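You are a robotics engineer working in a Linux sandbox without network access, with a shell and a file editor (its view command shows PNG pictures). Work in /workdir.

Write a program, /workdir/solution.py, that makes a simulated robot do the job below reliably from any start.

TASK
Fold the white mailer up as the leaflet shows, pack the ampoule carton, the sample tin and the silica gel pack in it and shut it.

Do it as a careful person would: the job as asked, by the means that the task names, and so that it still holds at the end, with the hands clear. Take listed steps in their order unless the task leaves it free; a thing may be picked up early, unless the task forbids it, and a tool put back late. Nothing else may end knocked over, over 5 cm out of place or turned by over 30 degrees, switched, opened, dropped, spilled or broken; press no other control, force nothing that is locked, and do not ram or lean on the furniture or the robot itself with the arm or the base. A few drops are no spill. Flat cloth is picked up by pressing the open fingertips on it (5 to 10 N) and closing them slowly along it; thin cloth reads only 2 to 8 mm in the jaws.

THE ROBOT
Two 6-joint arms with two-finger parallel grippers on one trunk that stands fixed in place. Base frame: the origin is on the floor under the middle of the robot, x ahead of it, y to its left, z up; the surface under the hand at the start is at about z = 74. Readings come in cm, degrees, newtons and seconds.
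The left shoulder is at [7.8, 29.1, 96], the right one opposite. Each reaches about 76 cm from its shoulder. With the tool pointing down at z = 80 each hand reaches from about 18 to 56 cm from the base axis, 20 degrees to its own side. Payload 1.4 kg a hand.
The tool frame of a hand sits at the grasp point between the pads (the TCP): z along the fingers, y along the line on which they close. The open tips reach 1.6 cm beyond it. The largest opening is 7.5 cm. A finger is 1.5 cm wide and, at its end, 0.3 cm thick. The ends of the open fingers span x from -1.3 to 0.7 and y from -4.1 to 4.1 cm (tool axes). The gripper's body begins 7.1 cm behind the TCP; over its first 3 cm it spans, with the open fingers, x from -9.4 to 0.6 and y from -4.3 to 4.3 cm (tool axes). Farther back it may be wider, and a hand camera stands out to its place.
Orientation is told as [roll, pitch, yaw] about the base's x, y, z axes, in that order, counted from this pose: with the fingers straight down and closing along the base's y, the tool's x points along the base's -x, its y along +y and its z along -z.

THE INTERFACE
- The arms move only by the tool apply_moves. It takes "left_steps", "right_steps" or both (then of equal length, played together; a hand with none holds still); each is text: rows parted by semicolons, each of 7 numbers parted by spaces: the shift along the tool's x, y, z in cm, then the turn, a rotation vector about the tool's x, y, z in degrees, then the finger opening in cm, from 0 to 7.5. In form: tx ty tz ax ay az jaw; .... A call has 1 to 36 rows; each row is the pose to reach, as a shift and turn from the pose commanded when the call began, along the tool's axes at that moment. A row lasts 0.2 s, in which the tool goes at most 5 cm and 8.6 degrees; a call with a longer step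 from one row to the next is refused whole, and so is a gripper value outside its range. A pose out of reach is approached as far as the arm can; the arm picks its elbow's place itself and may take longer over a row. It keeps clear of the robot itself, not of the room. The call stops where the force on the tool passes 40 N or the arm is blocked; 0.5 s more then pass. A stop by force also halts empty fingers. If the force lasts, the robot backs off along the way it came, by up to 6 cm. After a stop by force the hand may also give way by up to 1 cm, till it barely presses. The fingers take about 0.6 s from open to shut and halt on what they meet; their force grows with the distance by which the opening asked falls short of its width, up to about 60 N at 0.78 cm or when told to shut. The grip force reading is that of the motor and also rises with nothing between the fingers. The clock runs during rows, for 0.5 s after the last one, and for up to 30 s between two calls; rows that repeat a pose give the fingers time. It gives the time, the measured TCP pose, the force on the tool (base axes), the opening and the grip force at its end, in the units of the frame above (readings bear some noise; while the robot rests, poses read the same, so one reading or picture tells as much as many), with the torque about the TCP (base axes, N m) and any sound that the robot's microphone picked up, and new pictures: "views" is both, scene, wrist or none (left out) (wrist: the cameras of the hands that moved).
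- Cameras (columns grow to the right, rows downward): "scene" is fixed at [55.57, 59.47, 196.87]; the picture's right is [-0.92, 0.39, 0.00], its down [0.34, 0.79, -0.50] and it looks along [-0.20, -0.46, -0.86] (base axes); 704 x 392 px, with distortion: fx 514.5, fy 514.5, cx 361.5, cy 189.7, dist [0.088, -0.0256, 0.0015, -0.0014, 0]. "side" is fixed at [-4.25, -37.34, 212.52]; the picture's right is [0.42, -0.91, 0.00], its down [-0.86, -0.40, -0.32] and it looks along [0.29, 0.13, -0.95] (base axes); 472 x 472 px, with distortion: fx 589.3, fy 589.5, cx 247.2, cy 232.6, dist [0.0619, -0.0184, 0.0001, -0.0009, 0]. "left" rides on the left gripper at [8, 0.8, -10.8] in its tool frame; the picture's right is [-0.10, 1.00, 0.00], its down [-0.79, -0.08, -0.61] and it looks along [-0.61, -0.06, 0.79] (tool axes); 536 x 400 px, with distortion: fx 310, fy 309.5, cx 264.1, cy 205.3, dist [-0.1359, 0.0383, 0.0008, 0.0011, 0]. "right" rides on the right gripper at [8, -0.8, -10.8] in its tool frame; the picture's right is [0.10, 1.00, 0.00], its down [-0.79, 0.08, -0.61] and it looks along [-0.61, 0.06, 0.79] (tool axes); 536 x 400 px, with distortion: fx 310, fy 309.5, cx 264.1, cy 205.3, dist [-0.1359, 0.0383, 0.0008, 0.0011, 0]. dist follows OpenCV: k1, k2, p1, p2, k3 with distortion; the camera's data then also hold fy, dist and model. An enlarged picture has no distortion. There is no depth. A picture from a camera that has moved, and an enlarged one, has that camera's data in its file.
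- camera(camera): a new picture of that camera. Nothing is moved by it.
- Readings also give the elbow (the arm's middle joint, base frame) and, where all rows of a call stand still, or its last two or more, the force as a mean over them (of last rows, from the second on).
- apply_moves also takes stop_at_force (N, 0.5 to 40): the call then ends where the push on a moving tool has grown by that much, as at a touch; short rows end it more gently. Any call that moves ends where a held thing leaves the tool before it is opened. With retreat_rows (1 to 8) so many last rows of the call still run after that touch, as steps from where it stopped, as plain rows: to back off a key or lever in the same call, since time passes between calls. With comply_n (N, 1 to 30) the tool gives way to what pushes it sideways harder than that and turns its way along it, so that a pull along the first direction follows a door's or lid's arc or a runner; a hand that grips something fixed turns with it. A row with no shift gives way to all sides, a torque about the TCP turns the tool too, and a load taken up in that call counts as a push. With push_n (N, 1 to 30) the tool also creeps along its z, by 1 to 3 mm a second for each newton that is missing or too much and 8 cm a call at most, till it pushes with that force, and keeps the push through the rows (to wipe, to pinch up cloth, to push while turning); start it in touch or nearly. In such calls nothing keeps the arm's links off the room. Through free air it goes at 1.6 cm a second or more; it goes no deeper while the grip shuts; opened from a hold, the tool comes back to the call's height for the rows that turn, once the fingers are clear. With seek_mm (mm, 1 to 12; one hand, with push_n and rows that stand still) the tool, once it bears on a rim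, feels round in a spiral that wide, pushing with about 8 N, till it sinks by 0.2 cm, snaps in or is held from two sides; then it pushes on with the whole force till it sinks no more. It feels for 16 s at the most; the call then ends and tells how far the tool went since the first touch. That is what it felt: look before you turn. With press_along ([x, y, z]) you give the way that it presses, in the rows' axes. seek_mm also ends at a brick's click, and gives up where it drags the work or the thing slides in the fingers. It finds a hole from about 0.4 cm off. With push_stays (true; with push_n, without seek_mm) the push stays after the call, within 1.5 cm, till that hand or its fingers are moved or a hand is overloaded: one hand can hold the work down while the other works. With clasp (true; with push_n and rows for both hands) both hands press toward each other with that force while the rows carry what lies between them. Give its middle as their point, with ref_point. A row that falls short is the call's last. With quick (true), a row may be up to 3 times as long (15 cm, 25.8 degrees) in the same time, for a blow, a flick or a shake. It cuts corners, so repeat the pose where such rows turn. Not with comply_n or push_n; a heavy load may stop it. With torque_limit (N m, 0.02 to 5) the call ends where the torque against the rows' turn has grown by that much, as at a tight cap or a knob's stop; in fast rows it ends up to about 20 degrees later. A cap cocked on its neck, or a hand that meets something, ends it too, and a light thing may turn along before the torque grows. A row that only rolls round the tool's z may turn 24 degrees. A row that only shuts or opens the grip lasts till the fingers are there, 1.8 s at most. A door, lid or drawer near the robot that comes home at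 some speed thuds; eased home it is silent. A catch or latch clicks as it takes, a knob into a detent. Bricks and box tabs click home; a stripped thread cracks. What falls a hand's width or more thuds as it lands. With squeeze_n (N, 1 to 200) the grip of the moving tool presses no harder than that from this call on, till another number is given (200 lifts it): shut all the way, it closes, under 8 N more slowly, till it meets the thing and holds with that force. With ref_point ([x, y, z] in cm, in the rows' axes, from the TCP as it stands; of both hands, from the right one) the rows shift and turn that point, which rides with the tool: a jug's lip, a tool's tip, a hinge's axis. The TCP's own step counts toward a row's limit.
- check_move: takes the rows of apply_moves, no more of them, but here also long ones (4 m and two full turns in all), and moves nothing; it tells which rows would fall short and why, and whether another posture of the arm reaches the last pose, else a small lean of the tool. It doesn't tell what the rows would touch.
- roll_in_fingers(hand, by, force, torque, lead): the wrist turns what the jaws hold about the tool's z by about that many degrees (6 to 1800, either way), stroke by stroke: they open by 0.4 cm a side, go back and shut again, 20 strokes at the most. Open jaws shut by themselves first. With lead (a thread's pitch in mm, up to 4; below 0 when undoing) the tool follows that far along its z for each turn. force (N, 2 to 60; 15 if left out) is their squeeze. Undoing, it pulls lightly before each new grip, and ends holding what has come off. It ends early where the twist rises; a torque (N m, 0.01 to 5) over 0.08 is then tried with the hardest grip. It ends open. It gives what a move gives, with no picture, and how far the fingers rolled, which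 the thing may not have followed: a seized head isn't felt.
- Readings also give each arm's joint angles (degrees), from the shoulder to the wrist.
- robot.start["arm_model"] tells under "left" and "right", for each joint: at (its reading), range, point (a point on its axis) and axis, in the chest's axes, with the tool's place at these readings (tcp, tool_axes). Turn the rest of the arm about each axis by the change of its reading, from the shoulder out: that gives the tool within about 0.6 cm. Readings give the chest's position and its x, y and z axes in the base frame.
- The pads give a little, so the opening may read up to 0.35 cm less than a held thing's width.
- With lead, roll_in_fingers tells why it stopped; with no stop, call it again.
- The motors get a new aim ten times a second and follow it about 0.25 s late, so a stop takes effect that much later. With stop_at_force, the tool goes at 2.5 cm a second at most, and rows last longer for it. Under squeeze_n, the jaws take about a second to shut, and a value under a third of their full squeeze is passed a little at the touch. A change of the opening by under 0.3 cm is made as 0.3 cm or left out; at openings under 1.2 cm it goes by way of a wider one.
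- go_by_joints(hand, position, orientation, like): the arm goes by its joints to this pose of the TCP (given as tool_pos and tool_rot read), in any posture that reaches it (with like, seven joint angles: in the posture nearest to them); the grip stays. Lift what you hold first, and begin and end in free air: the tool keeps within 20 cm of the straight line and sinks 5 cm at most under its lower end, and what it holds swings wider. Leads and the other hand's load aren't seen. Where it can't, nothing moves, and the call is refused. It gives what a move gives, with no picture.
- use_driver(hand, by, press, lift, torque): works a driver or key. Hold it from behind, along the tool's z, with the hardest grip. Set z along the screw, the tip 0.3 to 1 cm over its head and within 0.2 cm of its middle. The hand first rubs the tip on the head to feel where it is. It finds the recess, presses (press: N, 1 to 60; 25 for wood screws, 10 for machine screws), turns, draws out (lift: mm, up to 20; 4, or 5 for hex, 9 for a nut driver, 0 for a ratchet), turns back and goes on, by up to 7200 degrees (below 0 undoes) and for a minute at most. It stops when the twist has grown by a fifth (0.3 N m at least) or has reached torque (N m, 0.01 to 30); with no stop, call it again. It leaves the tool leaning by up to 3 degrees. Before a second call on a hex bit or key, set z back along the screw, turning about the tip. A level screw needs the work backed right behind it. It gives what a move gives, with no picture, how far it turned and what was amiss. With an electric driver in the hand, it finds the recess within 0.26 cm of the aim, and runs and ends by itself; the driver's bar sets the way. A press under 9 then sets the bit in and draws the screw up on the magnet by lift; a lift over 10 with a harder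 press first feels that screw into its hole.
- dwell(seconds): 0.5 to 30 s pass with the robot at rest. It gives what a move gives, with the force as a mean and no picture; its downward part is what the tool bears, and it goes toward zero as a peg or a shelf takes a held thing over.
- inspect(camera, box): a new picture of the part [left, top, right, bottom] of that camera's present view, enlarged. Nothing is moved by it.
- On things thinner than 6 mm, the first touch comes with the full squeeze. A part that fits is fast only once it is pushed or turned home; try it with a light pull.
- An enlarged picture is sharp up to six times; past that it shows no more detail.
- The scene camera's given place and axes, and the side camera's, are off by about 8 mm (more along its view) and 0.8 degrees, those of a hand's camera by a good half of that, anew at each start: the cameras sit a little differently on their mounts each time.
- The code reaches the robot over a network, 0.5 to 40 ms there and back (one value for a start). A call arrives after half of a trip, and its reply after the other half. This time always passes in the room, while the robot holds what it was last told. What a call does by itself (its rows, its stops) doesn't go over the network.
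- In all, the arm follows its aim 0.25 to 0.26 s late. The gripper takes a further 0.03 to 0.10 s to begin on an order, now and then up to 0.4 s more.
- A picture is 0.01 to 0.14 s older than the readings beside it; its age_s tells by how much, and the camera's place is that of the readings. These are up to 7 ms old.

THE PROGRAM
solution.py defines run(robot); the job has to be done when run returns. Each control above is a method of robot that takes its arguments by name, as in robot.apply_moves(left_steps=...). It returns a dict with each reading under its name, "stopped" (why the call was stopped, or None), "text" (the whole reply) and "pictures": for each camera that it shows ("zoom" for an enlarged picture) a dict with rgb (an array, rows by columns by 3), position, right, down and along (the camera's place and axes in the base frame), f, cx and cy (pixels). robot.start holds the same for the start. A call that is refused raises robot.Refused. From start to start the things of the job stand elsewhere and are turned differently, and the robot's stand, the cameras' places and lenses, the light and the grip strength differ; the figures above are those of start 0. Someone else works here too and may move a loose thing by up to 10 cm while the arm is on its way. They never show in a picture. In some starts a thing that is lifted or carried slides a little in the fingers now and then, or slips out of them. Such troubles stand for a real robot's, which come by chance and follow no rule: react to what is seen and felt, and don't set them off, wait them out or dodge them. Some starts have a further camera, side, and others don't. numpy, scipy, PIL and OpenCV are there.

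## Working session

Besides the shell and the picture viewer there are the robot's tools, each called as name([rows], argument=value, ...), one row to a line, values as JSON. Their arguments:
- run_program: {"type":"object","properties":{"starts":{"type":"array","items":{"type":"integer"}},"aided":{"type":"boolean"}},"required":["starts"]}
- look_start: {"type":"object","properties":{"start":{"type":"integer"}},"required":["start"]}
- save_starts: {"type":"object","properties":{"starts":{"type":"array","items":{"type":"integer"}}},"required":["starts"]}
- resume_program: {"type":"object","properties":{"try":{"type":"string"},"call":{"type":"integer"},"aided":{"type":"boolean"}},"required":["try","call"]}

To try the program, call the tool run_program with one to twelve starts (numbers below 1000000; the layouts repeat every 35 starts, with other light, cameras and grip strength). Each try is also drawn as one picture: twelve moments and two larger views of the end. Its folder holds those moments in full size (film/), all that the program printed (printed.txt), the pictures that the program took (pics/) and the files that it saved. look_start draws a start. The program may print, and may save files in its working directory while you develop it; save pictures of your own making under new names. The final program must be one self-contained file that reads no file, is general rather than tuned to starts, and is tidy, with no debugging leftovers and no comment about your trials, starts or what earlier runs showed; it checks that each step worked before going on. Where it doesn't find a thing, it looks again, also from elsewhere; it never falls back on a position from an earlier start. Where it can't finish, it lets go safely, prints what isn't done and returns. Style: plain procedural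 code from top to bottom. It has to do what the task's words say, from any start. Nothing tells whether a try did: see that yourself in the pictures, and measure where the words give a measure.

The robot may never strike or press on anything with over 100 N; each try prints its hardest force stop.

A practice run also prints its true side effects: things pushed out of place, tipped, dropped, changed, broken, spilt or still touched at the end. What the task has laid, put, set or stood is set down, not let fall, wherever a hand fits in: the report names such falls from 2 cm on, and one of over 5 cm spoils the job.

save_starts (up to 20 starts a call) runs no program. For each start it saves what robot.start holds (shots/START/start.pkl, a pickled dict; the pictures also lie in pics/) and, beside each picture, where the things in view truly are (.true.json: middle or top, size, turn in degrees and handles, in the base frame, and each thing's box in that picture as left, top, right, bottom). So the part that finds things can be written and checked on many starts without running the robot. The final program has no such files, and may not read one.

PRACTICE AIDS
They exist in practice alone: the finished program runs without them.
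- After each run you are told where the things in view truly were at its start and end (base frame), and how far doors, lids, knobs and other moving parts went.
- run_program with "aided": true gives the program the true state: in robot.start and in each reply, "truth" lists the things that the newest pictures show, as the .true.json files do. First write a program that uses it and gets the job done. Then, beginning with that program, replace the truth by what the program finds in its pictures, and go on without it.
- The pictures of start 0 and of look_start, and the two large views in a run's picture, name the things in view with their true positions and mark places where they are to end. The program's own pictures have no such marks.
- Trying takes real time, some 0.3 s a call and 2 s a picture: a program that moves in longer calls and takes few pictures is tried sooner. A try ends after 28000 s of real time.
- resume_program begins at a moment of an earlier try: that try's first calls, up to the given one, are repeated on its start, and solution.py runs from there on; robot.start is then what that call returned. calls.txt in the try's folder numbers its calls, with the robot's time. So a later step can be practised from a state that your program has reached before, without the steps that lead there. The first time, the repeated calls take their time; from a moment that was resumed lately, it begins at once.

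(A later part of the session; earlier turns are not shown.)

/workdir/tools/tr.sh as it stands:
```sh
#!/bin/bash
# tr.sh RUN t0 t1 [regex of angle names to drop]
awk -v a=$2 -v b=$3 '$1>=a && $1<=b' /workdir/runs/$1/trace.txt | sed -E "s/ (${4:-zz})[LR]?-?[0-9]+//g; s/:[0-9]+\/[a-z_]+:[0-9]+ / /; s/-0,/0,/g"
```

```bash
cd /workdir && grep -n "TROUBLE\|fold_side" runs/119_start108/detail.txt | cut -c1-330 | head -24; tools/tr.sh 119_start108 505 720 'W|l|t' | cut -c1-190 | grep -v "^[0-9]* swing" | head -70
```

```text
54:32 raise_side/fold_side t515 [ 38.2   2.8 -92.6] 418/545   [0.05 0.08 0.12] {'F': 88, 'feL': 79, 'beL': 77, 'B': 81, 'feR': 82, 'beR': 78} 0
55:33 raise_side/fold_side t528 [ 38.1   3.4 -91.9] 418/584 OR7  [0.06 0.08 0.1 ] {'F': 78, 'IR': 6, 'feL': 79, 'TR': 6, 'OR': 7, 'beL': 77, 'feR': 82, 'B': 80, 'beR': 78} 0
56:TROUBLE t 532.0 [('send', 2335), ('move', 326), ('move', 2322), ('raise_side', 1806)] ['stopped in row 4 (right hand): the force on the tool passed its limit at 40 N (the readings are from after the stop); the commanded pose is now the measured one'] {'left': (array([-2.5, -6.6,  3.5]), array([-1.6,  1.8,  6. ])), 'right': (a
57:34 fold_sides t546 [ 38.1   3.5 -91.6] 577/809 OR9 IR2  [0.05 0.07 0.1 ] {'feR': 82, 'feL': 79, 'TR': 3, 'WL': 27, 'OR': 10, 'beR': 78, 'beL': 77} 0
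59:36 raise_side/fold_side t553 [ 37.9   3.4 -91.5] 441/610   [0.05 0.07 0.1 ] {'F': 78, 'feL': 79, 'beL': 77, 'feR': 82, 'B': 79, 'TR': 3, 'beR': 78} 0
60:37 raise_side/fold_side t565 [ 37.5   3.5 -91.8] 390/581 OR13  [0.06 0.08 0.11] {'F': 79, 'feL': 79, 'TR': 4, 'OR': 15, 'beL': 76, 'feR': 82, 'B': 79, 'beR': 78} 0
61:38 raise_side/fold_side t572 [ 37.4   3.6 -91.8] 421/580  feR90(true 98) beR90(true 97)  [0.06 0.07 0.16] {'IR': 3, 'TR': 9, 'F': 79, 'feR': 98, 'feL': 79, 'OR': 92, 'beR': 97, 'beL': 76, 'B': 77} 0
62:39 fold_sides t610 [ 38.    4.4 -92. ] 499/732 OR90 IR97  [0.06 0.07 0.16] {'TR': 82, 'feL': 78, 'WL': 24, 'feR': 90, 'OR': 90, 'IR': 98, 'beL': 76} 0
64:41 raise_side/fold_side t616 [ 38.1   4.5 -92.2] 408/549   [0.06 0.08 0.16] {'F': 89, 'feR': 90, 'IR': 98, 'TR': 82, 'OR': 90, 'beR': 90, 'B': 88, 'feL': 78, 'beL': 76, 'WL': 24, 'l': -34} 0
65:42 raise_side/fold_side t627 [ 37.8   3.9 -92.5] 449/563 OL7  [0.06 0.08 0.18] {'F': 90, 'IL': 4, 'feR': 90, 'IR': 98, 'TR': 82, 'TL': 5, 'OR': 90, 'beR': 90, 'OL': 8, 'B': 88, 'feL': 78} 0
66:43 raise_side/fold_side t635 [ 37.8   3.9 -92.6] 239/440  feL90(true 79) OL92(true 2) TL6(true 47)  [0.07 0.09 0.27] {'F': 90, 'feL': 79, 'feR': 90, 'IR': 98, 'TR': 82, 'OR': 90, 'beL': 76, 'OL': 2, 'beR': 90, 'TL': 47} 0
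67:44 fold_sides t673 [ 36.9   3.8 -93.4] 439/775 OL3 IL96 IL96(true 0) TL77(true 46)  [0.06 0.08 0.2 ] {'TR': 82, 'WL': 24, 'OR': 90, 'feR': 90, 'feL': 78, 'IR': 98, 'TL': 46, 'beR': 90, 'beL': 77} 0
71:48 raise_side/fold_side t693 [ 38.4   2.5 -90.5] 351/645  IL94(true 0)  [0.06 0.09 0.21] {'F': 90, 'feR': 90, 'IR': 98, 'TR': 82, 'OR': 90, 'beR': 90, 'B': 88, 'feL': 78, 'beL': 77, 'WL': 24} 0
72:49 raise_side/fold_side t704 [ 38.1   2.4 -90.3] 391/555 OL2 TL6(true 46)  [0.06 0.09 0.21] {'F': 91, 'feR': 90, 'IR': 98, 'TL': 46, 'TR': 82, 'OR': 90, 'beR': 90, 'B': 88, 'feL': 78} 0
73:50 raise_side/fold_side t712 [ 38.1   2.4 -90.4] 241/446  feL90(true 79) OL94(true 3) TL6(true 51)  [0.07 0.09 0.29] {'F': 91, 'feR': 90, 'feL': 79, 'IR': 98, 'TR': 82, 'OR': 90, 'beL': 77, 'OL': 3, 'beR': 90, 'TL': 51} 0
74:51 fold_sides t749 [ 37.3   2.4 -90.8] 416/762 OL0 IL96 IL96(true 0) TL77(true 50)  [0.06 0.08 0.24] {'TR': 82, 'WL': 24, 'OR': 90, 'feR': 90, 'feL': 78, 'IR': 98, 'TL': 50, 'beR': 90, 'beL': 77} 0
76:53 raise_side/fold_side t756 [ 37.2   2.1 -90.8] 337/553  IL94(true 0)  [0.06 0.08 0.21] {'F': 90, 'feR': 90, 'IR': 97, 'TR': 82, 'OR': 90, 'beR': 90, 'B': 88, 'feL': 78, 'WL': 24, 'beL': 77} 1
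77:54 raise_side/fold_side t768 [ 37.    2.3 -90.4] 379/553 OL2 TL6(true 50)  [0.06 0.09 0.21] {'F': 90, 'feR': 90, 'TL': 50, 'IR': 97, 'TR': 82, 'OR': 90, 'beR': 90, 'B': 88, 'feL': 78} 0
78:55 raise_side/fold_side t776 [ 37.    2.3 -90.5] 233/455  feL90(true 78) OL90(true 2) TL6(true 53)  [0.07 0.09 0.31] {'F': 90, 'feL': 78, 'feR': 90, 'IR': 97, 'TR': 82, 'OR': 90, 'beL': 77, 'OL': 2, 'beR': 90, 'TL': 53} 0
79:56 fold_sides t813 [ 36.5   2.4 -92.5] 444/739 OL0 IL96 IL96(true 0) TL77(true 52)  [0.06 0.08 0.2 ] {'TR': 82, 'WL': 24, 'feL': 79, 'OR': 90, 'feR': 90, 'IR': 97, 'TL': 52, 'beR': 90, 'beL': 76} 0
83:60 raise_side/fold_side t835 [ 38.5   2.5 -90.5] 389/581  IL93(true 0)  [0.06 0.08 0.21] {'F': 90, 'feR': 90, 'IR': 97, 'TR': 82, 'OR': 90, 'beR': 90, 'B': 89, 'feL': 79, 'beL': 76, 'WL': 24} 0
84:61 raise_side/fold_side t846 [ 38.3   2.4 -90.3] 378/551 OL2 TL6(true 52)  [0.06 0.09 0.21] {'F': 91, 'feR': 90, 'IR': 97, 'TL': 52, 'TR': 82, 'OR': 90, 'beR': 90, 'B': 89, 'feL': 79} 0
85:62 raise_side/fold_side t854 [ 38.3   2.4 -90.4] 235/437  feL90(true 79) OL94(true 3) TL6(true 54)  [0.07 0.09 0.3 ] {'F': 91, 'feR': 90, 'feL': 79, 'IR': 97, 'TR': 82, 'OR': 90, 'beL': 76, 'OL': 3, 'beR': 90, 'TL': 54} 0
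86:63 fold_sides t892 [ 37.5   2.3 -90.5] 466/781 OL0 IL98 IL98(true 0) TL79(true 53)  [0.06 0.07 0.19] {'TR': 82, 'WL': 24, 'feL': 78, 'feR': 90, 'OR': 90, 'TL': 53, 'IR': 97, 'beL': 77, 'beR': 90} 0
514 pinch L(-2.5,-5.9,3.6|0,0,1|3.5,0) R(18.2,-2.7,15.9|0,-1,-1|7.5,0) d 0.2,-0.0,-0.6  B81 F90 beL77 feL79 beR78 feR82 
515 pinch L(-2.5,-6.0,3.6|0,-1,0|0.2,54) R(18.2,-2.7,15.9|-1,0,-1|7.5,0) d 0.2,-0.0,0.1  B81 F88 beL77 feL79 beR78 feR82 
521 raise_side L(-2.5,-5.9,6.0|1,1,-2|0.2,53) R(24.6,-2.9,1.0|1,1,1|0.0,40) d 0.2,-0.1,-0.0 tilt11 B80 F77 beL77 feL79 beR78 feR82 
523 raise_side L(-3.0,-6.2,5.8|-2,1,-0|0.2,54) R(22.1,-2.8,1.7|3,1,-2|0.0,40) d -0.6,-0.3,0.4 tilt9 B80 F80 beL77 feL79 beR78 feR82 OR4 
525 raise_side L(-3.0,-6.2,3.5|-4,-2,12|0.2,54) R(21.8,-2.8,2.3|3,1,-1|0.0,40) d -0.4,-0.2,0.6  B80 F89 beL77 feL79 beR78 feR82 IR6 OR7 TR6 
526 tilt_front L(-2.9,-6.8,3.4|-7,-3,18|0.2,54) R(21.8,-2.9,2.3|3,2,-2|0.0,40) d -0.4,-0.2,0.6  B80 F79 beL77 feL79 beR78 feR82 IR6 OR7 TR6 
527 press L(-3.0,-6.8,3.5|-3,-3,7|0.2,54) R(21.8,-2.9,2.3|3,1,-0|0.0,40) d -0.4,-0.2,0.6  B80 F79 beL77 feL79 beR78 feR82 IR6 OR7 TR6 
528 press L(-3.1,-6.9,3.3|-6,-4,21|0.2,54) R(21.8,-2.9,2.3|2,1,-2|0.0,40) d -0.4,-0.2,0.6  B80 F78 beL77 feL79 beR78 feR82 IR6 OR7 TR6 
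531 raise_side L(-2.6,-6.7,3.3|-4,-2,20|0.2,54) R(17.7,-2.5,5.4|3,1,1|0.0,40) d 0.2,0.1,0.2  B80 F78 beL77 feL79 beR78 feR82 IR9 OR29 TR13 
532 raise_side L(-2.5,-6.6,3.5|-2,-2,6|0.2,54) R(17.0,-2.1,5.2|1,0,-0|0.0,0) d 0.1,0.1,-0.1  B80 F78 beL77 feL79 beR78 feR82 IR9 OR32 TR12 TROUBLE stopped in row 4 (right hand): the force on
536 shift L(-2.5,-6.6,3.5|-2,-1,3|0.2,54) R(28.7,-3.5,13.9|-1,1,-1|0.0,0) d 0.1,0.1,-0.1  B80 F78 beL77 feL79 beR78 feR82 OR10 
538 set_jaw L(-2.5,-6.5,3.5|0,0,-1|1.7,0) R(28.7,-3.5,13.9|0,-1,-0|0.0,0) d 0.1,0.1,0.2  B80 F78 beL77 feL79 beR78 feR82 OR10 
541 shift L(-12.4,-8.3,13.8|1,-1,-1|1.7,0) R(28.7,-3.5,13.9|0,0,1|0.0,0) d 0.1,0.1,0.2  F78 beL77 feL79 feR82 OR10 TR3 
552 pinch L(-2.7,-6.7,3.3|-1,0,2|3.5,0) R(18.1,-4.3,15.9|0,1,-0|7.5,0) d 0.1,0.0,0.1  B80 F78 beL77 feL79 beR78 feR82 TR3 
553 pinch L(-2.7,-6.7,3.3|1,1,0|0.2,54) R(18.1,-4.3,15.9|0,0,-0|7.5,0) d 0.1,-0.3,0.3  B79 F78 beL77 feL79 beR78 feR82 TR3 
559 raise_side L(-2.8,-6.6,5.6|1,1,-1|0.2,54) R(24.4,-3.1,1.0|0,0,1|0.0,38) d 0.1,-0.2,-0.3 tilt11 B79 F68 beL77 feL79 beR78 feR82 OR10 TR3 
560 raise_side L(-2.8,-6.6,5.6|-1,1,-1|0.2,53) R(21.7,-3.1,1.9|0,0,-0|0.0,38) d 0.1,-0.2,-0.3 tilt11 B79 F68 beL77 feL79 beR78 feR82 OR10 TR3 
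562 raise_side L(-2.9,-6.8,3.2|-3,-2,12|0.2,54) R(21.5,-3.1,2.5|1,1,-1|0.0,38) d 0.0,-0.4,-0.5  B79 F80 beL77 feL79 beR78 feR82 OR15 TR4 
563 tilt_front L(-2.9,-6.9,3.2|-2,-1,12|0.2,54) R(21.5,-3.1,2.5|0,1,-1|0.0,38) d 0.0,-0.4,-0.5  B79 F80 beL76 feL79 beR78 feR82 OR15 TR4 
564 press L(-2.9,-6.8,3.2|-1,-2,9|0.2,54) R(21.5,-3.1,2.5|1,1,-2|0.0,38) d 0.0,-0.4,-0.5  B79 F79 beL76 feL79 beR78 feR82 OR15 TR4 
565 press L(-3.0,-7.0,3.1|0,-1,16|0.2,54) R(21.5,-3.1,2.5|2,2,-1|0.0,38) d 0.1,-0.4,-0.5  B79 F79 beL76 feL79 beR78 feR82 OR15 TR4 
567 raise_side L(-2.9,-6.6,3.1|-1,-2,16|0.2,54) R(17.5,-2.6,5.6|2,0,-1|0.0,38) d 0.1,-0.0,-0.2  B79 F79 beL76 feL79 beR78 feR82 IR7 OR32 TR10 
572 raise_side L(-2.9,-6.6,3.1|-2,-1,15|0.2,54) R(9.3,-2.2,8.5|2,1,-1|0.0,38) d 0.1,-0.0,-0.2  B77 F79 beL76 feL79 beR97 feR98 IR3 OR92 TR9 
574 tilt_front L(-2.8,-6.0,3.2|-3,-1,12|0.2,54) R(9.3,-2.1,8.5|3,0,-1|0.0,38) d 0.1,0.0,-0.2  B77 F88 beL76 feL79 beR91 feR96 IR6 OR91 TR12 
576 fold_side:1859 L(-2.8,-6.0,3.2|-1,-1,14|0.2,54) R(8.0,-1.2,5.9|4,-2,4|4.1,1) d 0.1,0.0,-0.2  B78 F89 beL76 feL79 beR97 feR90 IR32 OR90 TR66 
578 shift L(-2.6,-5.9,3.4|-3,-2,2|0.2,54) R(8.0,-1.2,5.9|3,-2,3|4.1,1) d 0.1,0.0,0.1  B78 F89 beL76 feL79 beR98 feR90 IR31 OR90 TR67 
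579 set_jaw L(-2.6,-5.7,3.4|0,0,-0|3.0,0) R(7.9,-1.2,5.9|2,-1,3|4.1,1) d 0.1,0.0,0.1  B78 F89 beL76 feL79 beR98 feR90 IR30 OR90 TR67 
580 shift L(-6.9,-5.7,10.1|1,1,-0|3.0,0) R(7.9,-1.2,5.9|2,0,3|4.1,2) d 0.1,0.0,0.1  B78 F89 beL76 feL79 beR98 feR90 IR30 OR90 TR67 
586 stand_back_wall L(-10.1,3.2,4.5|0,0,0|3.5,0) R(7.9,-1.2,5.9|1,0,3|4.1,1) d 0.1,0.1,0.1  F89 beL76 feL79 beR98 feR90 IR30 OR90 TR68 
587 stand_back_wall L(-9.8,3.0,4.5|-1,-2,1|0.2,54) R(7.7,-1.0,6.1|1,-1,3|4.1,1) d -0.8,0.3,0.5  B79 beL90 feL79 beR88 feR89 IR28 OR85 TR71 
589 stand_back_wall L(-9.8,2.1,3.6|0,2,8|0.2,54) R(7.7,-1.0,6.1|1,-1,4|4.1,0) d -0.8,0.3,0.5  B92 beL89 feL79 beR89 feR89 IR27 OR85 TR71 
590 shift L(-9.7,2.1,3.7|0,1,4|0.2,54) R(7.7,-1.0,6.1|2,-1,2|4.1,0) d -0.8,0.3,0.5  B92 beL89 feL79 beR89 feR89 IR27 OR85 TR71 
591 set_jaw L(-9.8,2.1,3.7|-1,0,-0|3.0,0) R(7.7,-1.0,6.1|1,0,3|4.1,1) d -0.8,0.3,0.5  B90 beL77 feL79 beR89 feR89 IR27 OR85 TR71 
593 shift L(-9.6,-1.3,10.7|0,0,-1|3.0,0) R(7.7,-1.0,6.1|1,-1,2|4.1,0) d -0.8,0.3,0.5  F89 beL77 feL79 beR89 feR89 IR27 OR85 TR71 
596 fold_side:1863 L(-9.6,-1.2,10.7|0,1,-0|3.0,0) R(7.3,-0.4,1.9|1,-1,2|2.9,1) d -1.0,0.5,0.8  B89 F89 beL76 feL79 beR90 feR90 IR60 OR90 TR99 
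598 seat_side L(-9.6,-1.2,10.9|1,2,-0|3.0,0) R(8.1,-0.5,1.6|0,-1,1|2.5,1) d -0.3,0.3,1.3  B89 F89 beL76 feL78 beR90 feR90 IR76 OR89 TR88 
599 set_jaw L(-9.6,-1.3,10.9|0,2,0|3.0,0) R(8.2,-0.4,1.6|1,0,1|0.9,9) d -1.0,0.6,-0.4 tilt1 B88 F89 beL76 feL78 beR90 feR90 IR102 OR90 TR78 
600 seat_side L(-9.6,-1.3,10.9|1,2,-1|3.0,0) R(8.3,-0.5,1.3|-1,-2,13|0.9,10) d -1.0,0.6,-0.4 tilt1 B88 F89 beL76 feL78 beR90 feR90 IR99 OR90 TR81 
601 set_jaw L(-9.6,-1.3,10.9|0,0,-0|3.0,0) R(8.8,-0.7,1.1|1,0,-1|2.5,0) d -0.7,0.6,-0.2  B88 F89 beL76 feL78 beR90 feR90 IR98 OR90 TR82 
602 set_jaw L(-9.6,-1.3,10.9|0,1,0|3.0,0) R(8.9,-0.7,1.1|-1,1,-1|3.0,0) d -0.7,0.6,-0.2  B88 F89 beL76 feL78 beR90 feR90 IR98 OR90 TR82 
604 seat_side L(-9.6,-1.3,10.9|1,1,1|3.0,0) R(8.9,-0.7,8.9|0,0,-2|3.0,0) d -0.7,0.6,-0.2  F89 beL76 feL78 beR90 feR90 IR98 OR90 TR82 
615 pinch L(-17.1,-4.5,16.0|0,0,-1|7.5,0) R(2.6,-5.9,3.7|1,0,0|3.5,0) d 0.2,0.1,0.0  B88 F89 beL76 feL78 beR90 feR90 IR98 OR90 TR82 
616 pinch L(-17.1,-4.5,16.0|0,1,-1|7.5,0) R(2.5,-5.9,3.7|-1,0,2|0.2,54) d 0.2,0.1,0.0  B88 F89 beL76 feL78 beR90 feR90 IR98 OR90 TR82 
622 raise_side L(-24.6,-3.1,1.0|0,-1,1|0.0,39) R(2.7,-6.1,5.9|0,0,-2|0.2,54) d 0.4,-0.2,-0.1 tilt1 B88 F89 feL78 beR90 feR90 IR98 OR90 TR82 
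624 raise_side L(-22.0,-3.0,1.7|-2,0,-2|0.0,39) R(2.8,-6.1,5.8|1,-1,-1|0.2,54) d 0.6,-0.2,-0.1 tilt1 B88 F89 feL78 OL3 beR90 feR90 IR98 OR90 TR82 
625 raise_side L(-21.8,-2.9,2.2|-2,0,-2|0.0,39) R(3.0,-6.3,3.6|3,-1,11|0.2,54) d 0.7,-0.2,-0.3  B88 F90 feL78 IL4 OL8 TL5 beR90 feR90 IR98 OR90 TR82 
626 press L(-21.8,-2.9,2.2|-2,0,-1|0.0,39) R(3.0,-6.3,3.6|3,-1,11|0.2,54) d 0.7,-0.2,-0.3  B88 F90 feL78 IL4 OL8 TL5 beR90 feR90 IR98 OR90 TR82 
627 press L(-21.8,-3.0,2.3|-2,1,-1|0.0,39) R(3.1,-6.3,3.4|4,-1,18|0.2,54) d 0.7,-0.2,-0.3  B88 F90 feL78 IL4 OL8 TL5 beR90 feR90 IR98 OR90 TR82 
630 raise_side L(-18.0,-2.4,5.1|-4,2,-1|0.0,39) R(2.5,-6.1,3.4|4,-3,17|0.2,54) d 0.2,0.0,-0.1  F90 beL76 feL79 IL14 OL16 TL30 beR90 feR90 IR98 OR90 TR82 
635 raise_side L(-9.0,-2.3,8.5|-1,2,-1|0.0,38) R(2.5,-6.1,3.4|3,-1,17|0.2,54) d 0.2,0.0,-0.1  F90 beL76 feL79 TL47 beR90 feR90 IR98 OR90 TR82 
636 tilt_front L(-9.0,-2.3,8.5|0,2,-1|0.0,39) R(2.5,-6.2,3.5|3,0,20|0.2,54) d 0.2,0.0,0.0 tilt1 F90 beL76 feL79 TL47 beR90 feR90 IR98 OR90 TR82 
639 fold_side:1859 L(-7.9,-1.0,5.7|-1,0,-0|4.1,0) R(2.5,-6.2,3.5|1,0,17|0.2,54) d 0.2,0.0,-0.1 tilt1 F90 beL76 feL80 TL47 beR90 feR90 IR98 OR90 TR82 
642 fold_side:1863 L(-8.0,-0.7,1.6|-1,-2,1|2.8,0) R(2.5,-6.2,3.4|3,0,17|0.2,54) d 0.2,0.0,-0.1 tilt1 F90 beL76 feL85 TL47 beR90 feR90 IR98 OR90 TR82 
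643 shift L(-8.0,-0.8,1.5|-1,0,0|2.8,0) R(2.1,-6.1,3.7|2,-1,1|0.2,54) d -0.1,0.0,0.3 tilt2 F90 beL76 feL87 TL47 beR90 feR90 IR98 OR90 TR82 
644 set_jaw L(-8.0,-0.8,1.5|-1,0,1|2.8,0) R(2.1,-6.0,3.6|1,0,1|3.0,0) d -0.0,-0.1,0.3  F90 beL76 feL86 TL47 beR90 feR90 IR98 OR90 TR82 
646 shift L(-8.0,-0.8,1.5|1,-1,1|2.8,0) R(6.4,-5.9,10.2|-1,0,-2|3.0,0) d -0.0,-0.1,0.3  B88 F90 beL76 feL86 TL47 feR90 IR98 OR90 TR82 
647 seat_side L(-8.5,-0.7,1.5|-1,-1,1|2.5,0) R(6.4,-5.9,10.2|0,0,-1|3.0,0) d 0.1,-0.1,0.3  B88 F90 beL76 feL82 TL47 feR90 IR98 OR90 TR82 
648 set_jaw L(-8.6,-0.7,1.5|-1,0,0|0.8,0) R(6.4,-5.9,10.2|-1,0,-0|3.0,0) d 0.2,-0.1,0.6  B88 F90 beL76 feL88 TL47 feR90 IR98 OR90 TR82 
649 seat_side L(-9.4,-1.8,0.5|1,0,3|0.8,0) R(6.4,-5.9,10.2|-1,0,-1|3.0,0) d 0.2,-0.1,0.9  F90 beL76 feL82 TL47 beR90 feR90 IR98 OR90 TR82 
650 set_jaw L(-9.0,-0.8,1.0|0,-2,-0|2.5,0) R(6.4,-5.9,10.2|-1,0,-1|3.0,0) d 0.2,-0.1,0.6  B88 F90 beL76 feL79 TL47 feR90 IR98 OR90 TR82 
652 seat_side L(-8.9,-0.8,2.5|0,0,-1|2.5,0) R(6.4,-5.9,10.2|0,0,-0|3.0,0) d 0.2,-0.1,0.6  B88 F90 beL76 feL79 TL47 feR90 IR98 OR90 TR82 
653 set_jaw L(-9.0,-0.7,2.5|-1,-1,-1|0.8,0) R(6.4,-5.9,10.2|0,0,-0|3.0,0) d 0.4,-0.1,1.3  B88 F90 beL76 feL84 TL47 feR90 IR98 OR90 TR82 
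654 seat_side L(-9.5,-1.8,0.9|0,-1,0|0.8,0) R(6.4,-5.9,10.2|-1,1,-1|3.0,0) d 0.2,-0.4,0.3  F90 beL76 feL80 TL47 beR90 feR90 IR98 OR90 TR82 
655 set_jaw L(-9.0,-0.8,1.5|1,2,-1|2.5,0) R(6.4,-5.9,10.2|-1,1,-1|3.0,0) d 0.2,-0.4,0.3  B88 F90 beL76 feL79 TL47 feR90 IR98 OR90 TR82 
656 seat_side L(-9.0,-0.7,2.5|0,0,-2|2.5,0) R(6.4,-5.9,10.2|0,1,-1|3.0,0) d 0.2,-0.4,0.3  B88 F90 beL76 feL79 TL47 feR90 IR98 OR90 TR82 
658 set_jaw L(-8.9,-0.7,2.5|1,0,-1|0.8,0) R(6.4,-5.9,10.2|0,0,-1|3.0,0) d 0.3,-0.5,0.9  B88 F90 beL76 feL85 TL47 feR90 IR98 OR90 TR82 
659 seat_side L(-9.5,-1.9,0.8|-1,-1,1|0.8,0) R(6.4,-5.9,10.3|-1,0,-1|3.0,0) d 0.2,-0.7,0.3  F90 beL76 feL80 TL47 beR90 feR90 IR98 OR90 TR82 
660 set_jaw L(-9.0,-0.9,1.3|-1,0,-2|2.5,0) R(6.4,-5.9,10.3|-1,-1,-0|3.0,0) d 0.2,-0.7,0.3  B88 F90 beL76 feL79 TL46 feR90 IR98 OR90 TR82 
661 seat_side L(-8.9,-0.7,2.5|1,0,-1|2.5,0) R(6.4,-5.9,10.3|-1,1,-0|3.0,0) d 0.2,-0.7,0.3  B88 F90 beL76 feL79 TL46 feR90 IR98 OR90 TR82 
662 set_jaw L(-8.9,-0.6,2.5|1,1,-1|0.8,0) R(6.4,-5.9,10.3|0,-1,-1|3.0,0) d 0.6,-0.4,0.3  B88 F90 beL77 feL82 TL46 feR90 IR98 OR90 TR82 
```

```bash
cd /workdir && for f in runs/11[0469]_start*/trace.txt; do grep -E "raise_side" $f | grep -E "L\(-1[78]\.[0-9],-2\.[0-9],[45]" | head -1 | sed -E "s/ (W|l|t)[LR]?-?[0-9]+//g; s/ (fe|be|O|T|I)R-?[0-9]+//g; s/:[0-9]+\/[a-z_]+:[0-9]+ / /; s/-0,/0,/g; s/raise_side//; s#^#$(echo $f | cut -d/ -f2 | sed s/start//) #" ; done; for f in runs/11[69]_start*/trace.txt; do grep -E "raise_side" $f | grep -E "R\(1[78]\.[0-9],-2\.[0-9],[45]" | head -1 | sed -E "s/ (W|l|t)[LR]?-?[0-9]+//g; s/ (fe|be|O|T|I)L-?[0-9]+//g; s/:[0-9]+\/[a-z_]+:[0-9]+ / /; s/-0,/0,/g; s/raise_side//; s#^#$(echo $f | cut -d/ -f2 | sed s/start//) #" ; done; cat src/model.py | sed -n 1,70p
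```

```text
110_106 555  L(-18.0,-2.5,5.3|-4,1,-1|0.0,42) R(2.4,-6.2,3.6|1,0,16|0.2,59) d 0.1,0.0,-0.2 tilt1 F88 beL76 feL78 IL12 OL23 TL18 
110_109 539  L(-18.0,-2.5,5.1|-4,2,-2|0.0,40) R(2.5,-6.2,3.5|2,0,15|0.2,53) d 0.3,0.0,-0.2  F88 beL75 feL79 IL13 OL20 TL20 
110_110 531  L(-17.9,-2.4,5.2|-2,2,-2|0.0,40) R(2.4,-6.2,3.4|2,-1,16|0.2,52) d -0.1,0.1,0.3 tilt1 F88 beL78 feL79 IL12 OL22 TL18 
110_113 599  L(-17.9,-2.5,5.2|-3,1,-1|0.0,35) R(2.7,-6.0,3.5|4,-2,23|0.3,52) d 0.3,0.0,-0.1  F89 beL78 feL79 IL12 OL20 TL20 
110_114 566  L(-17.8,-2.5,5.1|-4,1,-1|0.0,43) R(2.7,-6.1,3.5|3,-1,15|0.2,56) d 0.1,-0.1,-0.3  F89 beL78 feL79 IL13 OL22 TL18 
110_116 569  L(-17.9,-2.5,5.2|-4,1,-2|0.0,42) R(2.9,-6.0,3.2|1,-1,18|0.2,54) d 0.2,0.0,-0.4  F89 beL77 feL79 IL12 OL21 TL19 
110_117 560  L(-17.8,-2.5,5.2|-4,1,-2|0.0,40) R(2.7,-6.0,3.4|3,-2,12|0.2,52) d 0.2,0.0,0.2  F89 beL78 feL78 IL13 OL22 TL18 
114_111 621  L(-17.9,-2.5,5.3|-3,1,-1|0.0,46) R(2.6,-6.2,3.6|1,-2,14|0.2,60) d 0.2,-0.0,-0.2  F88 beL79 feL79 IL12 OL22 TL18 
114_118 620  L(-17.8,-2.5,5.1|-4,0,-0|0.0,39) R(2.7,-6.2,3.3|3,-2,20|0.2,50) d 0.2,0.0,-0.2  F88 beL78 feL78 IL13 OL21 TL18 
114_119 571  L(-17.8,-2.5,5.2|-3,1,-2|0.0,46) R(2.9,-6.0,3.4|0,0,17|0.2,60) d -0.1,0.2,0.2  F89 beL78 feL80 IL12 OL23 TL18 
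114_121 531  L(-17.9,-2.5,5.2|-3,1,-2|0.0,43) R(3.1,-6.2,3.2|4,-2,14|0.2,59) d 0.2,0.1,-0.5  F88 beL76 feL79 IL13 OL21 TL19 
114_122 539  L(-18.0,-2.5,5.3|-3,1,-1|0.0,44) R(3.0,-6.1,3.3|4,-1,22|0.2,57) d -0.1,0.1,0.0  F89 beL78 feL80 IL12 OL22 TL18 
114_123 561  L(-17.9,-2.6,5.2|-3,1,-1|0.0,42) R(2.8,-6.2,3.4|2,-1,17|0.2,55) d 0.1,0.0,-0.0  F88 beL77 feL78 IL13 OL22 TL17 
116_112 542  L(-18.0,-2.4,5.0|-3,1,-1|0.0,40) R(2.7,-6.0,3.5|4,-2,19|0.2,54) d -0.1,0.1,0.1  F90 beL78 feL80 IL13 OL20 TL20 
116_120 576  L(-17.8,-2.5,5.2|-3,1,-1|0.0,36) R(2.6,-6.2,3.5|1,-1,16|0.2,55) d 0.3,0.1,-0.3  F88 beL78 feL78 IL13 OL23 TL17 
116_123 546  L(-17.8,-2.5,5.1|-4,1,0|0.0,40) R(2.7,-6.1,3.6|1,-1,17|0.2,55) d 0.2,-0.0,0.1  F89 beL79 feL78 IL13 OL21 TL19 
116_124 542  L(-17.9,-2.5,5.1|-3,1,-1|0.0,37) R(2.8,-6.2,3.3|1,0,16|0.2,56) d 0.2,-0.1,-0.2  F89 beL76 feL78 IL13 OL21 TL19 
116_125 681  L(-17.8,-2.4,5.3|-2,1,-1|0.0,46) R(2.7,-6.2,3.4|1,-1,18|0.2,59) d 0.0,0.1,-0.5  F88 beL79 feL79 IL13 OL24 TL16 
116_126 619  L(-17.8,-2.6,5.0|-2,1,-0|0.0,40) R(2.6,-6.0,3.6|1,-1,12|0.2,55) d -0.1,0.1,-0.4  F89 beL79 feL80 IL12 OL22 TL19 
116_127 577  L(-17.7,-2.5,5.3|-3,2,-0|0.0,40) R(2.8,-6.2,3.4|3,-1,16|0.2,52) d 0.1,0.0,-0.1  F88 beL78 feL79 IL11 OL24 TL17 
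116_128 532  L(-17.8,-2.5,5.1|-4,1,-1|0.0,39) R(2.7,-6.0,3.5|0,-1,17|0.2,50) d 0.3,0.2,-0.1  F88 beL77 feL79 IL13 OL21 TL19 
119_108 630  L(-18.0,-2.4,5.1|-4,2,-1|0.0,39) R(2.5,-6.1,3.4|4,-3,17|0.2,54) d 0.2,0.0,-0.1  F90 beL76 feL79 IL14 OL16 TL30 
119_128 560  L(-17.8,-2.5,5.3|-1,-3,0|0.0,39) R(2.9,-6.3,3.4|1,-2,17|0.2,50) d 0.3,0.1,0.1  F84 beL77 feL80 IL12 OL24 TL15 
119_129 573  L(-17.9,-2.5,5.2|-2,2,-1|0.0,43) R(2.8,-6.0,3.6|2,-1,17|0.2,56) d 0.2,-0.0,-0.2  F89 beL78 feL79 IL12 OL22 TL18 
119_130 662  L(-17.8,-2.4,5.2|-3,1,-2|0.0,40) R(2.7,-6.2,3.4|1,-1,14|0.2,52) d 0.2,-0.0,-0.1  F88 beL78 feL77 IL13 OL21 TL20 
119_132 598  L(-17.8,-2.5,5.2|-4,2,-2|0.0,45) R(2.7,-6.0,3.5|5,-3,15|0.2,59) d 0.2,0.1,-0.2  F89 beL78 feL79 IL13 OL22 TL18 
119_133 542  L(-17.8,-2.5,5.2|-3,1,-3|0.0,40) R(2.8,-6.0,3.3|1,0,17|0.2,51) d 0.2,0.2,0.1  B88 F88 beL78 feL79 IL13 OL22 TL18 
119_134 556  L(-18.0,-2.5,5.1|-4,2,-2|0.0,45) R(2.9,-6.0,3.5|0,0,17|0.2,59) d 0.2,0.2,0.1 tilt1 F88 beL77 feL79 IL13 OL21 TL18 
116_112 481  L(-2.8,-6.7,3.3|-3,-1,17|0.2,54) R(17.7,-2.6,5.6|2,-1,1|0.0,39) d -0.2,0.1,-0.1  B80 F78 beR76 feR81 IR10 OR28 TR13 
116_120 505  L(-2.7,-6.9,3.2|-3,-3,17|0.2,56) R(17.8,-2.5,5.4|3,1,-2|0.0,39) d 0.2,0.0,0.0  B81 F78 beR78 feR82 IR9 OR28 TR13 
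116_123 484  L(-2.9,-6.8,3.4|-1,-2,11|0.2,55) R(17.6,-2.6,5.6|2,1,-1|0.0,42) d 0.1,-0.1,0.2  B79 F79 beR78 feR82 IR9 OR30 TR13 
116_124 475  L(-2.7,-6.8,3.4|-4,-3,21|0.2,56) R(17.6,-2.5,5.5|1,2,-2|0.0,43) d 0.1,-0.0,-0.2  B82 F78 beR78 feR82 IR9 OR31 TR11 
116_125 619  L(-2.7,-6.7,3.5|-3,-2,18|0.2,59) R(17.8,-2.5,5.4|2,1,-1|0.0,42) d -0.1,0.2,-0.7  B81 F78 beR77 feR82 IR9 OR28 TR13 
116_126 558  L(-2.6,-6.8,3.6|-1,0,15|0.2,55) R(17.7,-2.6,5.2|3,-1,-0|0.0,39) d -0.2,0.1,-0.1  B81 F78 beR76 feR82 IR9 OR27 TR14 
116_127 515  L(-2.6,-6.7,3.2|-5,-3,16|0.2,53) R(17.5,-2.5,5.3|2,2,-0|0.0,39) d 0.0,-0.0,0.2  B78 F78 beR77 feR84 IR10 OR28 TR14 
116_128 466  L(-2.6,-6.6,3.4|-5,-3,16|0.2,50) R(17.5,-2.7,5.5|1,1,-1|0.0,39) d 0.2,0.2,-0.1  B80 F79 beR78 feR83 IR9 OR31 TR11 
119_108 531  L(-2.6,-6.7,3.3|-4,-2,20|0.2,54) R(17.7,-2.5,5.4|3,1,1|0.0,40) d 0.2,0.1,0.2  B80 F78 beR78 feR82 IR9 OR29 TR13 
119_128 483  L(-2.6,-6.7,3.4|-3,-4,22|0.2,50) R(17.6,-2.6,5.5|2,-1,1|0.0,34) d 0.2,0.1,-0.2  B80 F78 beR78 feR83 IR9 OR30 TR12 
119_129 511  L(-2.7,-6.9,3.2|-3,-4,17|0.2,56) R(17.7,-2.5,5.4|2,1,-0|0.0,42) d 0.1,0.0,0.1  B81 F79 beR78 feR82 IR9 OR29 TR12 
119_130 598  L(-2.7,-6.9,3.5|-2,-2,16|0.2,53) R(17.9,-2.4,5.3|2,1,-0|0.0,41) d 0.1,-0.0,0.2  B79 F78 beR78 feR82 IR10 OR26 TR15 
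119_132 529  L(-2.7,-6.7,3.4|-3,-2,16|0.2,59) R(17.7,-2.5,5.3|3,1,-1|0.0,44) d 0.0,0.1,0.0  B81 F79 beR78 feR83 IR9 OR28 TR14 
119_133 477  L(-2.8,-6.8,3.5|0,-1,14|0.2,51) R(17.7,-2.5,5.5|3,0,-0|0.0,40) d 0.1,0.1,-0.1  B80 F78 beR78 feR82 IR9 OR30 TR11 
119_134 493  L(-2.9,-6.6,3.1|-3,-4,19|0.2,58) R(17.6,-2.6,5.4|1,1,0|0.0,45) d 0.2,0.1,0.1  B78 F78 beR78 feR82 IR9 OR29 TR13 
# ---------------------------------------------------------------- the mailer's shape
TABLE = 74.0
CARD = 0.25


def mirrored(outline):
    return [(-x, y) for x, y in outline]


def flipped(outline):
    return [(x, -y) for x, y in outline]


def make_panels():
    """Name -> (parent, point on the crease, crease direction, outline), all as on the flat blank.

    x runs to the mailer's right and y toward its lid. A positive angle folds a panel up."""
    ear = [(9.0, 6.15), (14.2, 6.25), (14.55, 6.65), (14.55, 10.6), (12.05, 12.0), (9.0, 12.25)]
    wall = [(9.32, -6.05), (15.83, -6.05), (15.83, 6.05), (9.32, 6.05)]
    top = [(15.83, -5.7), (16.5, -5.7), (16.5, 5.7), (15.83, 5.7)]
    inner = [(16.5, -5.68), (22.92, -5.37), (22.92, 5.37), (16.5, 5.68)]
    wing = [(8.21, 12.65), (9.8, 13.1), (11.2, 14.1), (12.6, 15.7), (13.88, 17.7), (13.88, 21.45), (8.21, 23.4)]
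    tuck = [(7.83, 23.84), (7.83, 27.8), (7.25, 29.1), (5.9, 29.7)]
    notch = [(1.0, -12.42), (0.7, -11.7), (0.0, -11.42), (-0.7, -11.7), (-1.0, -12.42)]
    panels = {
        "base": (None, (0, -5.9), (1, 0), [(-9.32, -5.9), (9.32, -5.9), (9.32, 5.9), (-9.32, 5.9)]),
        "front": ("base", (0, -5.9), (-1, 0), [(-9.0, -12.42), (-9.0, -5.9), (9.0, -5.9), (9.0, -12.42)] + notch),
        "back": ("base", (0, 5.9), (1, 0), [(-9.0, 5.9), (9.0, 5.9), (9.0, 12.4), (-9.0, 12.4)]),
        "lid": ("back", (0, 12.4), (1, 0), [(-8.21, 12.4), (8.21, 12.4), (8.21, 23.84), (-8.21, 23.84)]),
        "tuck": ("lid", (0, 23.84), (1, 0), tuck + mirrored(tuck)[::-1]),
    }
    for name, s in (("R", 1), ("L", -1)):
        side = list if s > 0 else mirrored
        panels["front ear " + name] = ("front", (9.0 * s, 0), (0, -s), side(flipped(ear)))
        panels["back ear " + name] = ("back", (9.0 * s, 0), (0, -s), side(ear))
        panels["wall " + name] = ("base", (9.32 * s, 0), (0, -s), side(wall))
        panels["top " + name] = ("wall " + name, (15.83 * s, 0), (0, -s), side(top))
        panels["inner " + name] = ("top " + name, (16.5 * s, 0), (0, -s), side(inner))
        panels["wing " + name] = ("lid", (8.21 * s, 0), (0, -s), side(wing))
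    return panels


PANELS = make_panels()


def panel_frames(angles):
    """Name -> (rotation, shift) that take a panel from the flat blank to its place when the creases have these angles."""
    frames = {}
    for name, (parent, point, direction, _) in PANELS.items():
        rot, shift = frames.get(parent, (np.eye(3), np.zeros(3)))
        bend, point = turn((*direction, 0), angles.get(name, 0)), np.array([*point, CARD / 2])
        frames[name] = (rot @ bend, shift + rot @ (point - bend @ point))
    return frames


def on_panel(name, angles, x, y, off=0.0):
    """Where a point of a panel is in the mailer's frame; off leads from the card's middle to its inner face."""
    rot, shift = panel_frames(angles)[name]
    return rot @ (x, y, CARD / 2 + off) + shift
```

```bash
cd /workdir && tools/tr.sh 119_start128 486 600 'W|l|t' | sed -E "s/ (fe|be)L[0-9]+//g" | cut -c1-170 | grep -v "^[0-9]* swing" | head -42
```

```text
488 raise_side L(-2.6,-6.7,3.3|-5,-4,22|0.2,50) R(9.4,-2.2,8.4|2,3,-0|0.0,34) d 0.2,0.1,0.1  B78 F78 beR96 feR96 IR3 OR92 TR8 
490 tilt_front L(-2.5,-6.1,3.5|-3,-1,15|0.2,50) R(9.6,-2.1,8.4|3,1,0|0.0,35) d 0.3,0.1,0.1  B78 F88 beR91 feR94 IR4 OR90 TR11 
492 fold_side:1859 L(-2.5,-6.1,3.5|-2,0,16|0.2,50) R(8.1,-1.1,5.9|4,-4,5|4.1,1) d 0.2,0.2,0.5  B79 F88 beR97 feR91 IR28 OR90 TR70 
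493 shift L(-2.2,-5.9,3.7|-7,0,5|0.2,50) R(8.1,-1.1,5.8|4,-3,3|4.1,1) d 0.3,0.2,0.5  B80 F88 beR98 feR90 IR27 OR90 TR71 
494 set_jaw L(-1.8,-5.8,3.7|-1,-1,1|3.0,0) R(8.0,-1.0,5.9|3,-1,4|4.1,1) d 0.2,0.2,0.5  B80 F88 beR98 feR90 IR27 OR90 TR72 
496 shift L(-6.2,-6.0,10.2|0,0,-2|3.0,0) R(8.0,-1.0,5.9|2,-1,4|4.1,1) d 0.2,0.2,0.5  B80 F88 beR98 feR90 IR26 OR90 TR72 
502 stand_back_wall L(-9.8,3.2,4.5|0,0,2|3.5,0) R(8.0,-1.0,5.9|2,-1,3|4.1,2) d 0.2,0.2,0.2  F88 beR98 feR90 IR25 OR90 TR73 
503 stand_back_wall L(-9.5,3.0,4.5|-1,-4,1|0.2,50) R(7.8,-0.8,6.0|0,-1,3|4.1,0) d -0.4,0.4,1.1  B80 beR89 feR89 IR25 OR87 TR74 
504 stand_back_wall L(-9.5,2.1,3.8|0,2,5|0.2,50) R(7.8,-0.8,6.1|1,0,2|4.1,0) d -0.4,0.4,1.4  F88 beR89 feR89 IR24 OR87 TR75 
505 shift L(-9.5,2.2,3.8|-1,-2,0|0.2,50) R(7.8,-0.8,6.1|0,0,2|4.1,0) d -0.4,0.4,1.4  F88 beR89 feR89 IR23 OR87 TR75 
506 set_jaw L(-9.4,2.3,3.8|1,1,1|3.0,0) R(7.8,-0.8,6.1|0,-1,2|4.1,0) d -0.4,0.4,1.4  B92 beR89 feR89 IR23 OR87 TR75 
508 shift L(-9.6,-1.3,10.8|0,1,-1|3.0,0) R(7.8,-0.8,6.1|0,-1,2|4.1,1) d -0.4,0.4,1.4  B92 F88 beR89 feR89 IR23 OR87 TR75 
511 fold_side:1863 L(-9.5,-1.3,10.8|0,0,-0|3.0,0) R(7.5,-0.3,1.9|1,-1,2|2.8,1) d -0.8,0.6,1.4  B91 F88 beR90 feR90 IR60 OR90 TR99 
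512 seat_side L(-9.5,-1.3,10.8|0,0,-0|3.0,0) R(7.6,-0.2,2.0|1,-2,5|2.6,10) d -0.8,0.6,1.4  B91 F88 beR90 feR90 IR61 OR90 TR99 
513 set_jaw L(-9.5,-1.3,10.8|0,0,-2|3.0,0) R(7.6,-0.0,2.1|0,-2,7|1.1,22) d -1.5,1.0,0.2  B91 F88 beR90 feR90 IR108 OR90 TR70 
514 seat_side L(-9.5,-1.3,10.8|1,1,-1|3.0,0) R(7.9,-0.1,1.8|1,-5,24|1.0,18) d -1.5,1.0,0.2 tilt1 B91 F88 beR90 feR90 IR109 OR90 TR70 
515 set_jaw L(-9.5,-1.2,10.9|0,1,-1|3.0,0) R(9.0,-0.7,1.1|0,0,-1|2.5,0) d -0.7,0.8,0.5  B91 F88 beR90 feR90 IR109 OR90 TR70 
516 seat_side L(-9.5,-1.2,10.9|0,0,-1|3.0,0) R(8.9,-0.7,2.4|0,0,-1|2.5,0) d -0.7,0.8,0.5  B91 F88 beR90 feR90 IR109 OR90 TR70 
518 set_jaw L(-9.5,-1.2,10.9|0,0,-1|3.0,0) R(8.9,-0.6,2.6|-2,1,1|1.0,7) d -0.3,0.8,0.8  B90 F88 beR90 feR90 IR109 OR90 TR69 
520 seat_side L(-9.5,-1.2,10.9|0,1,-1|3.0,0) R(9.3,-1.3,1.1|-1,1,5|0.8,32) d 0.1,0.7,0.5  B90 F86 beR90 feR90 IR112 OR90 TR68 
521 set_jaw L(-9.5,-1.2,10.9|0,0,-0|3.0,0) R(8.9,-0.9,1.4|1,0,-2|2.5,0) d 0.5,1.0,2.0 tilt1 B90 F86 beR90 feR89 IR94 OR89 TR72 
522 seat_side L(-9.5,-1.2,10.9|0,1,-1|3.0,0) R(8.9,-0.8,2.4|1,0,-2|2.5,0) d 0.5,1.0,1.7 tilt4 B90 F83 beR90 feR89 IR94 OR89 TR72 
523 set_jaw L(-9.5,-1.2,10.9|1,0,-1|3.0,0) R(8.9,-0.7,2.5|0,1,-1|0.9,10) d -0.2,1.2,0.2 tilt3 B90 F83 beR90 feR90 IR110 OR90 TR71 
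525 seat_side L(-9.5,-1.2,10.9|-1,0,0|3.0,0) R(9.3,-1.2,1.1|1,-2,9|0.9,10) d 0.1,0.8,0.5  B90 F83 beR90 feR90 IR108 OR90 TR72 
526 set_jaw L(-9.5,-1.2,10.9|0,0,-1|3.0,0) R(8.9,-0.8,1.4|-2,2,0|2.5,0) d 0.1,0.8,0.5  B90 F83 beR90 feR90 IR107 OR90 TR72 
527 seat_side L(-9.5,-1.2,10.9|0,0,-1|3.0,0) R(8.9,-0.7,2.5|0,0,-2|2.5,0) d 0.1,0.8,0.5  B90 F83 beR90 feR90 IR107 OR90 TR72 
528 set_jaw L(-9.5,-1.2,10.9|0,1,-1|3.0,0) R(8.9,-0.6,2.7|0,2,0|0.9,30) d -0.2,0.9,-0.2  B90 F83 beR90 feR90 IR107 OR90 TR73 
530 seat_side L(-9.5,-1.2,10.9|0,0,0|3.0,0) R(9.1,-0.8,2.0|3,-8,29|0.9,31) d -0.2,0.9,-0.2  B90 F83 beR90 feR90 IR106 OR90 TR74 
531 set_jaw L(-9.5,-1.2,10.9|0,1,-2|3.0,0) R(9.1,-0.9,1.4|1,-1,-1|2.5,0) d -0.1,0.9,-0.2  B90 F83 beR90 feR90 IR104 OR90 TR75 
532 set_jaw L(-9.5,-1.2,10.9|0,1,0|3.0,0) R(9.1,-0.9,1.4|0,-1,0|3.0,0) d -0.1,0.9,-0.2  B90 F83 beR90 feR90 IR104 OR90 TR75 
534 seat_side L(-9.5,-1.2,10.9|0,1,-0|3.0,0) R(8.9,-0.7,9.0|-1,1,-1|3.0,0) d -0.1,0.9,-0.2  F83 beR90 feR90 IR104 OR90 TR75 
544 pinch L(-17.6,-4.7,15.9|0,1,0|7.5,0) R(2.7,-6.3,3.7|0,0,1|3.5,0) d 0.3,0.2,-0.4  B90 F83 beR90 feR90 IR104 OR90 TR75 
546 pinch L(-17.6,-4.7,15.9|0,1,-0|7.5,0) R(2.7,-6.4,3.7|0,-1,3|0.2,50) d 0.3,0.1,-0.4  B90 F83 beR90 feR90 IR104 OR90 TR75 
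552 raise_side L(-24.5,-3.1,1.0|-1,-1,1|0.0,38) R(2.8,-6.3,5.8|-1,1,-3|0.2,50) d 0.4,0.1,0.0 tilt1 B90 F83 beR90 feR90 IR104 OR90 TR75 
553 raise_side L(-22.0,-3.0,1.7|-2,1,-1|0.0,39) R(2.9,-6.3,5.8|0,0,-1|0.2,50) d 0.7,0.1,-0.3 tilt1 B90 F83 OL3 beR90 feR90 IR104 OR90 TR75 
555 raise_side L(-21.8,-3.0,2.3|-4,1,-0|0.0,38) R(3.0,-6.6,3.6|9,-3,14|0.2,50) d 0.7,-0.0,-0.3  B90 F84 IL5 OL7 TL6 beR90 feR90 IR104 OR90 TR76 
556 press L(-21.8,-3.0,2.3|-2,1,-1|0.0,38) R(3.1,-6.5,3.6|2,-1,11|0.2,50) d 0.7,-0.0,-0.3  B90 F84 IL5 OL7 TL6 beR90 feR90 IR104 OR90 TR76 
557 press L(-21.8,-3.0,2.3|-3,1,-0|0.0,39) R(3.3,-6.4,3.4|1,-1,19|0.2,50) d 0.7,-0.0,-0.3  B90 F84 IL5 OL7 TL5 beR90 feR90 IR103 OR90 TR76 
560 raise_side L(-17.8,-2.5,5.3|-1,-3,0|0.0,39) R(2.9,-6.3,3.4|1,-2,17|0.2,50) d 0.3,0.1,0.1  F84 IL12 OL24 TL15 beR90 feR90 IR103 OR90 TR76 
565 raise_side L(-9.1,-2.3,8.4|-1,2,-1|0.0,39) R(3.0,-6.3,3.4|1,-1,18|0.2,50) d 0.4,0.1,-0.2  F84 IL4 OL90 TL8 beR90 feR90 IR102 OR90 TR77 
566 tilt_front L(-9.3,-2.3,8.4|-2,2,-1|0.0,39) R(2.7,-6.1,3.5|4,-3,17|0.2,50) d 0.2,0.1,-0.0  F88 IL4 OL90 TL7 beR90 feR90 IR101 OR90 TR78 
569 fold_side:1859 L(-7.8,-0.9,5.8|-1,0,2|4.1,0) R(2.7,-6.0,3.5|2,-2,16|0.2,50) d 0.2,0.1,-0.0  F89 IL12 OL90 TL84 beR90 feR90 IR101 OR90 TR78 
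```

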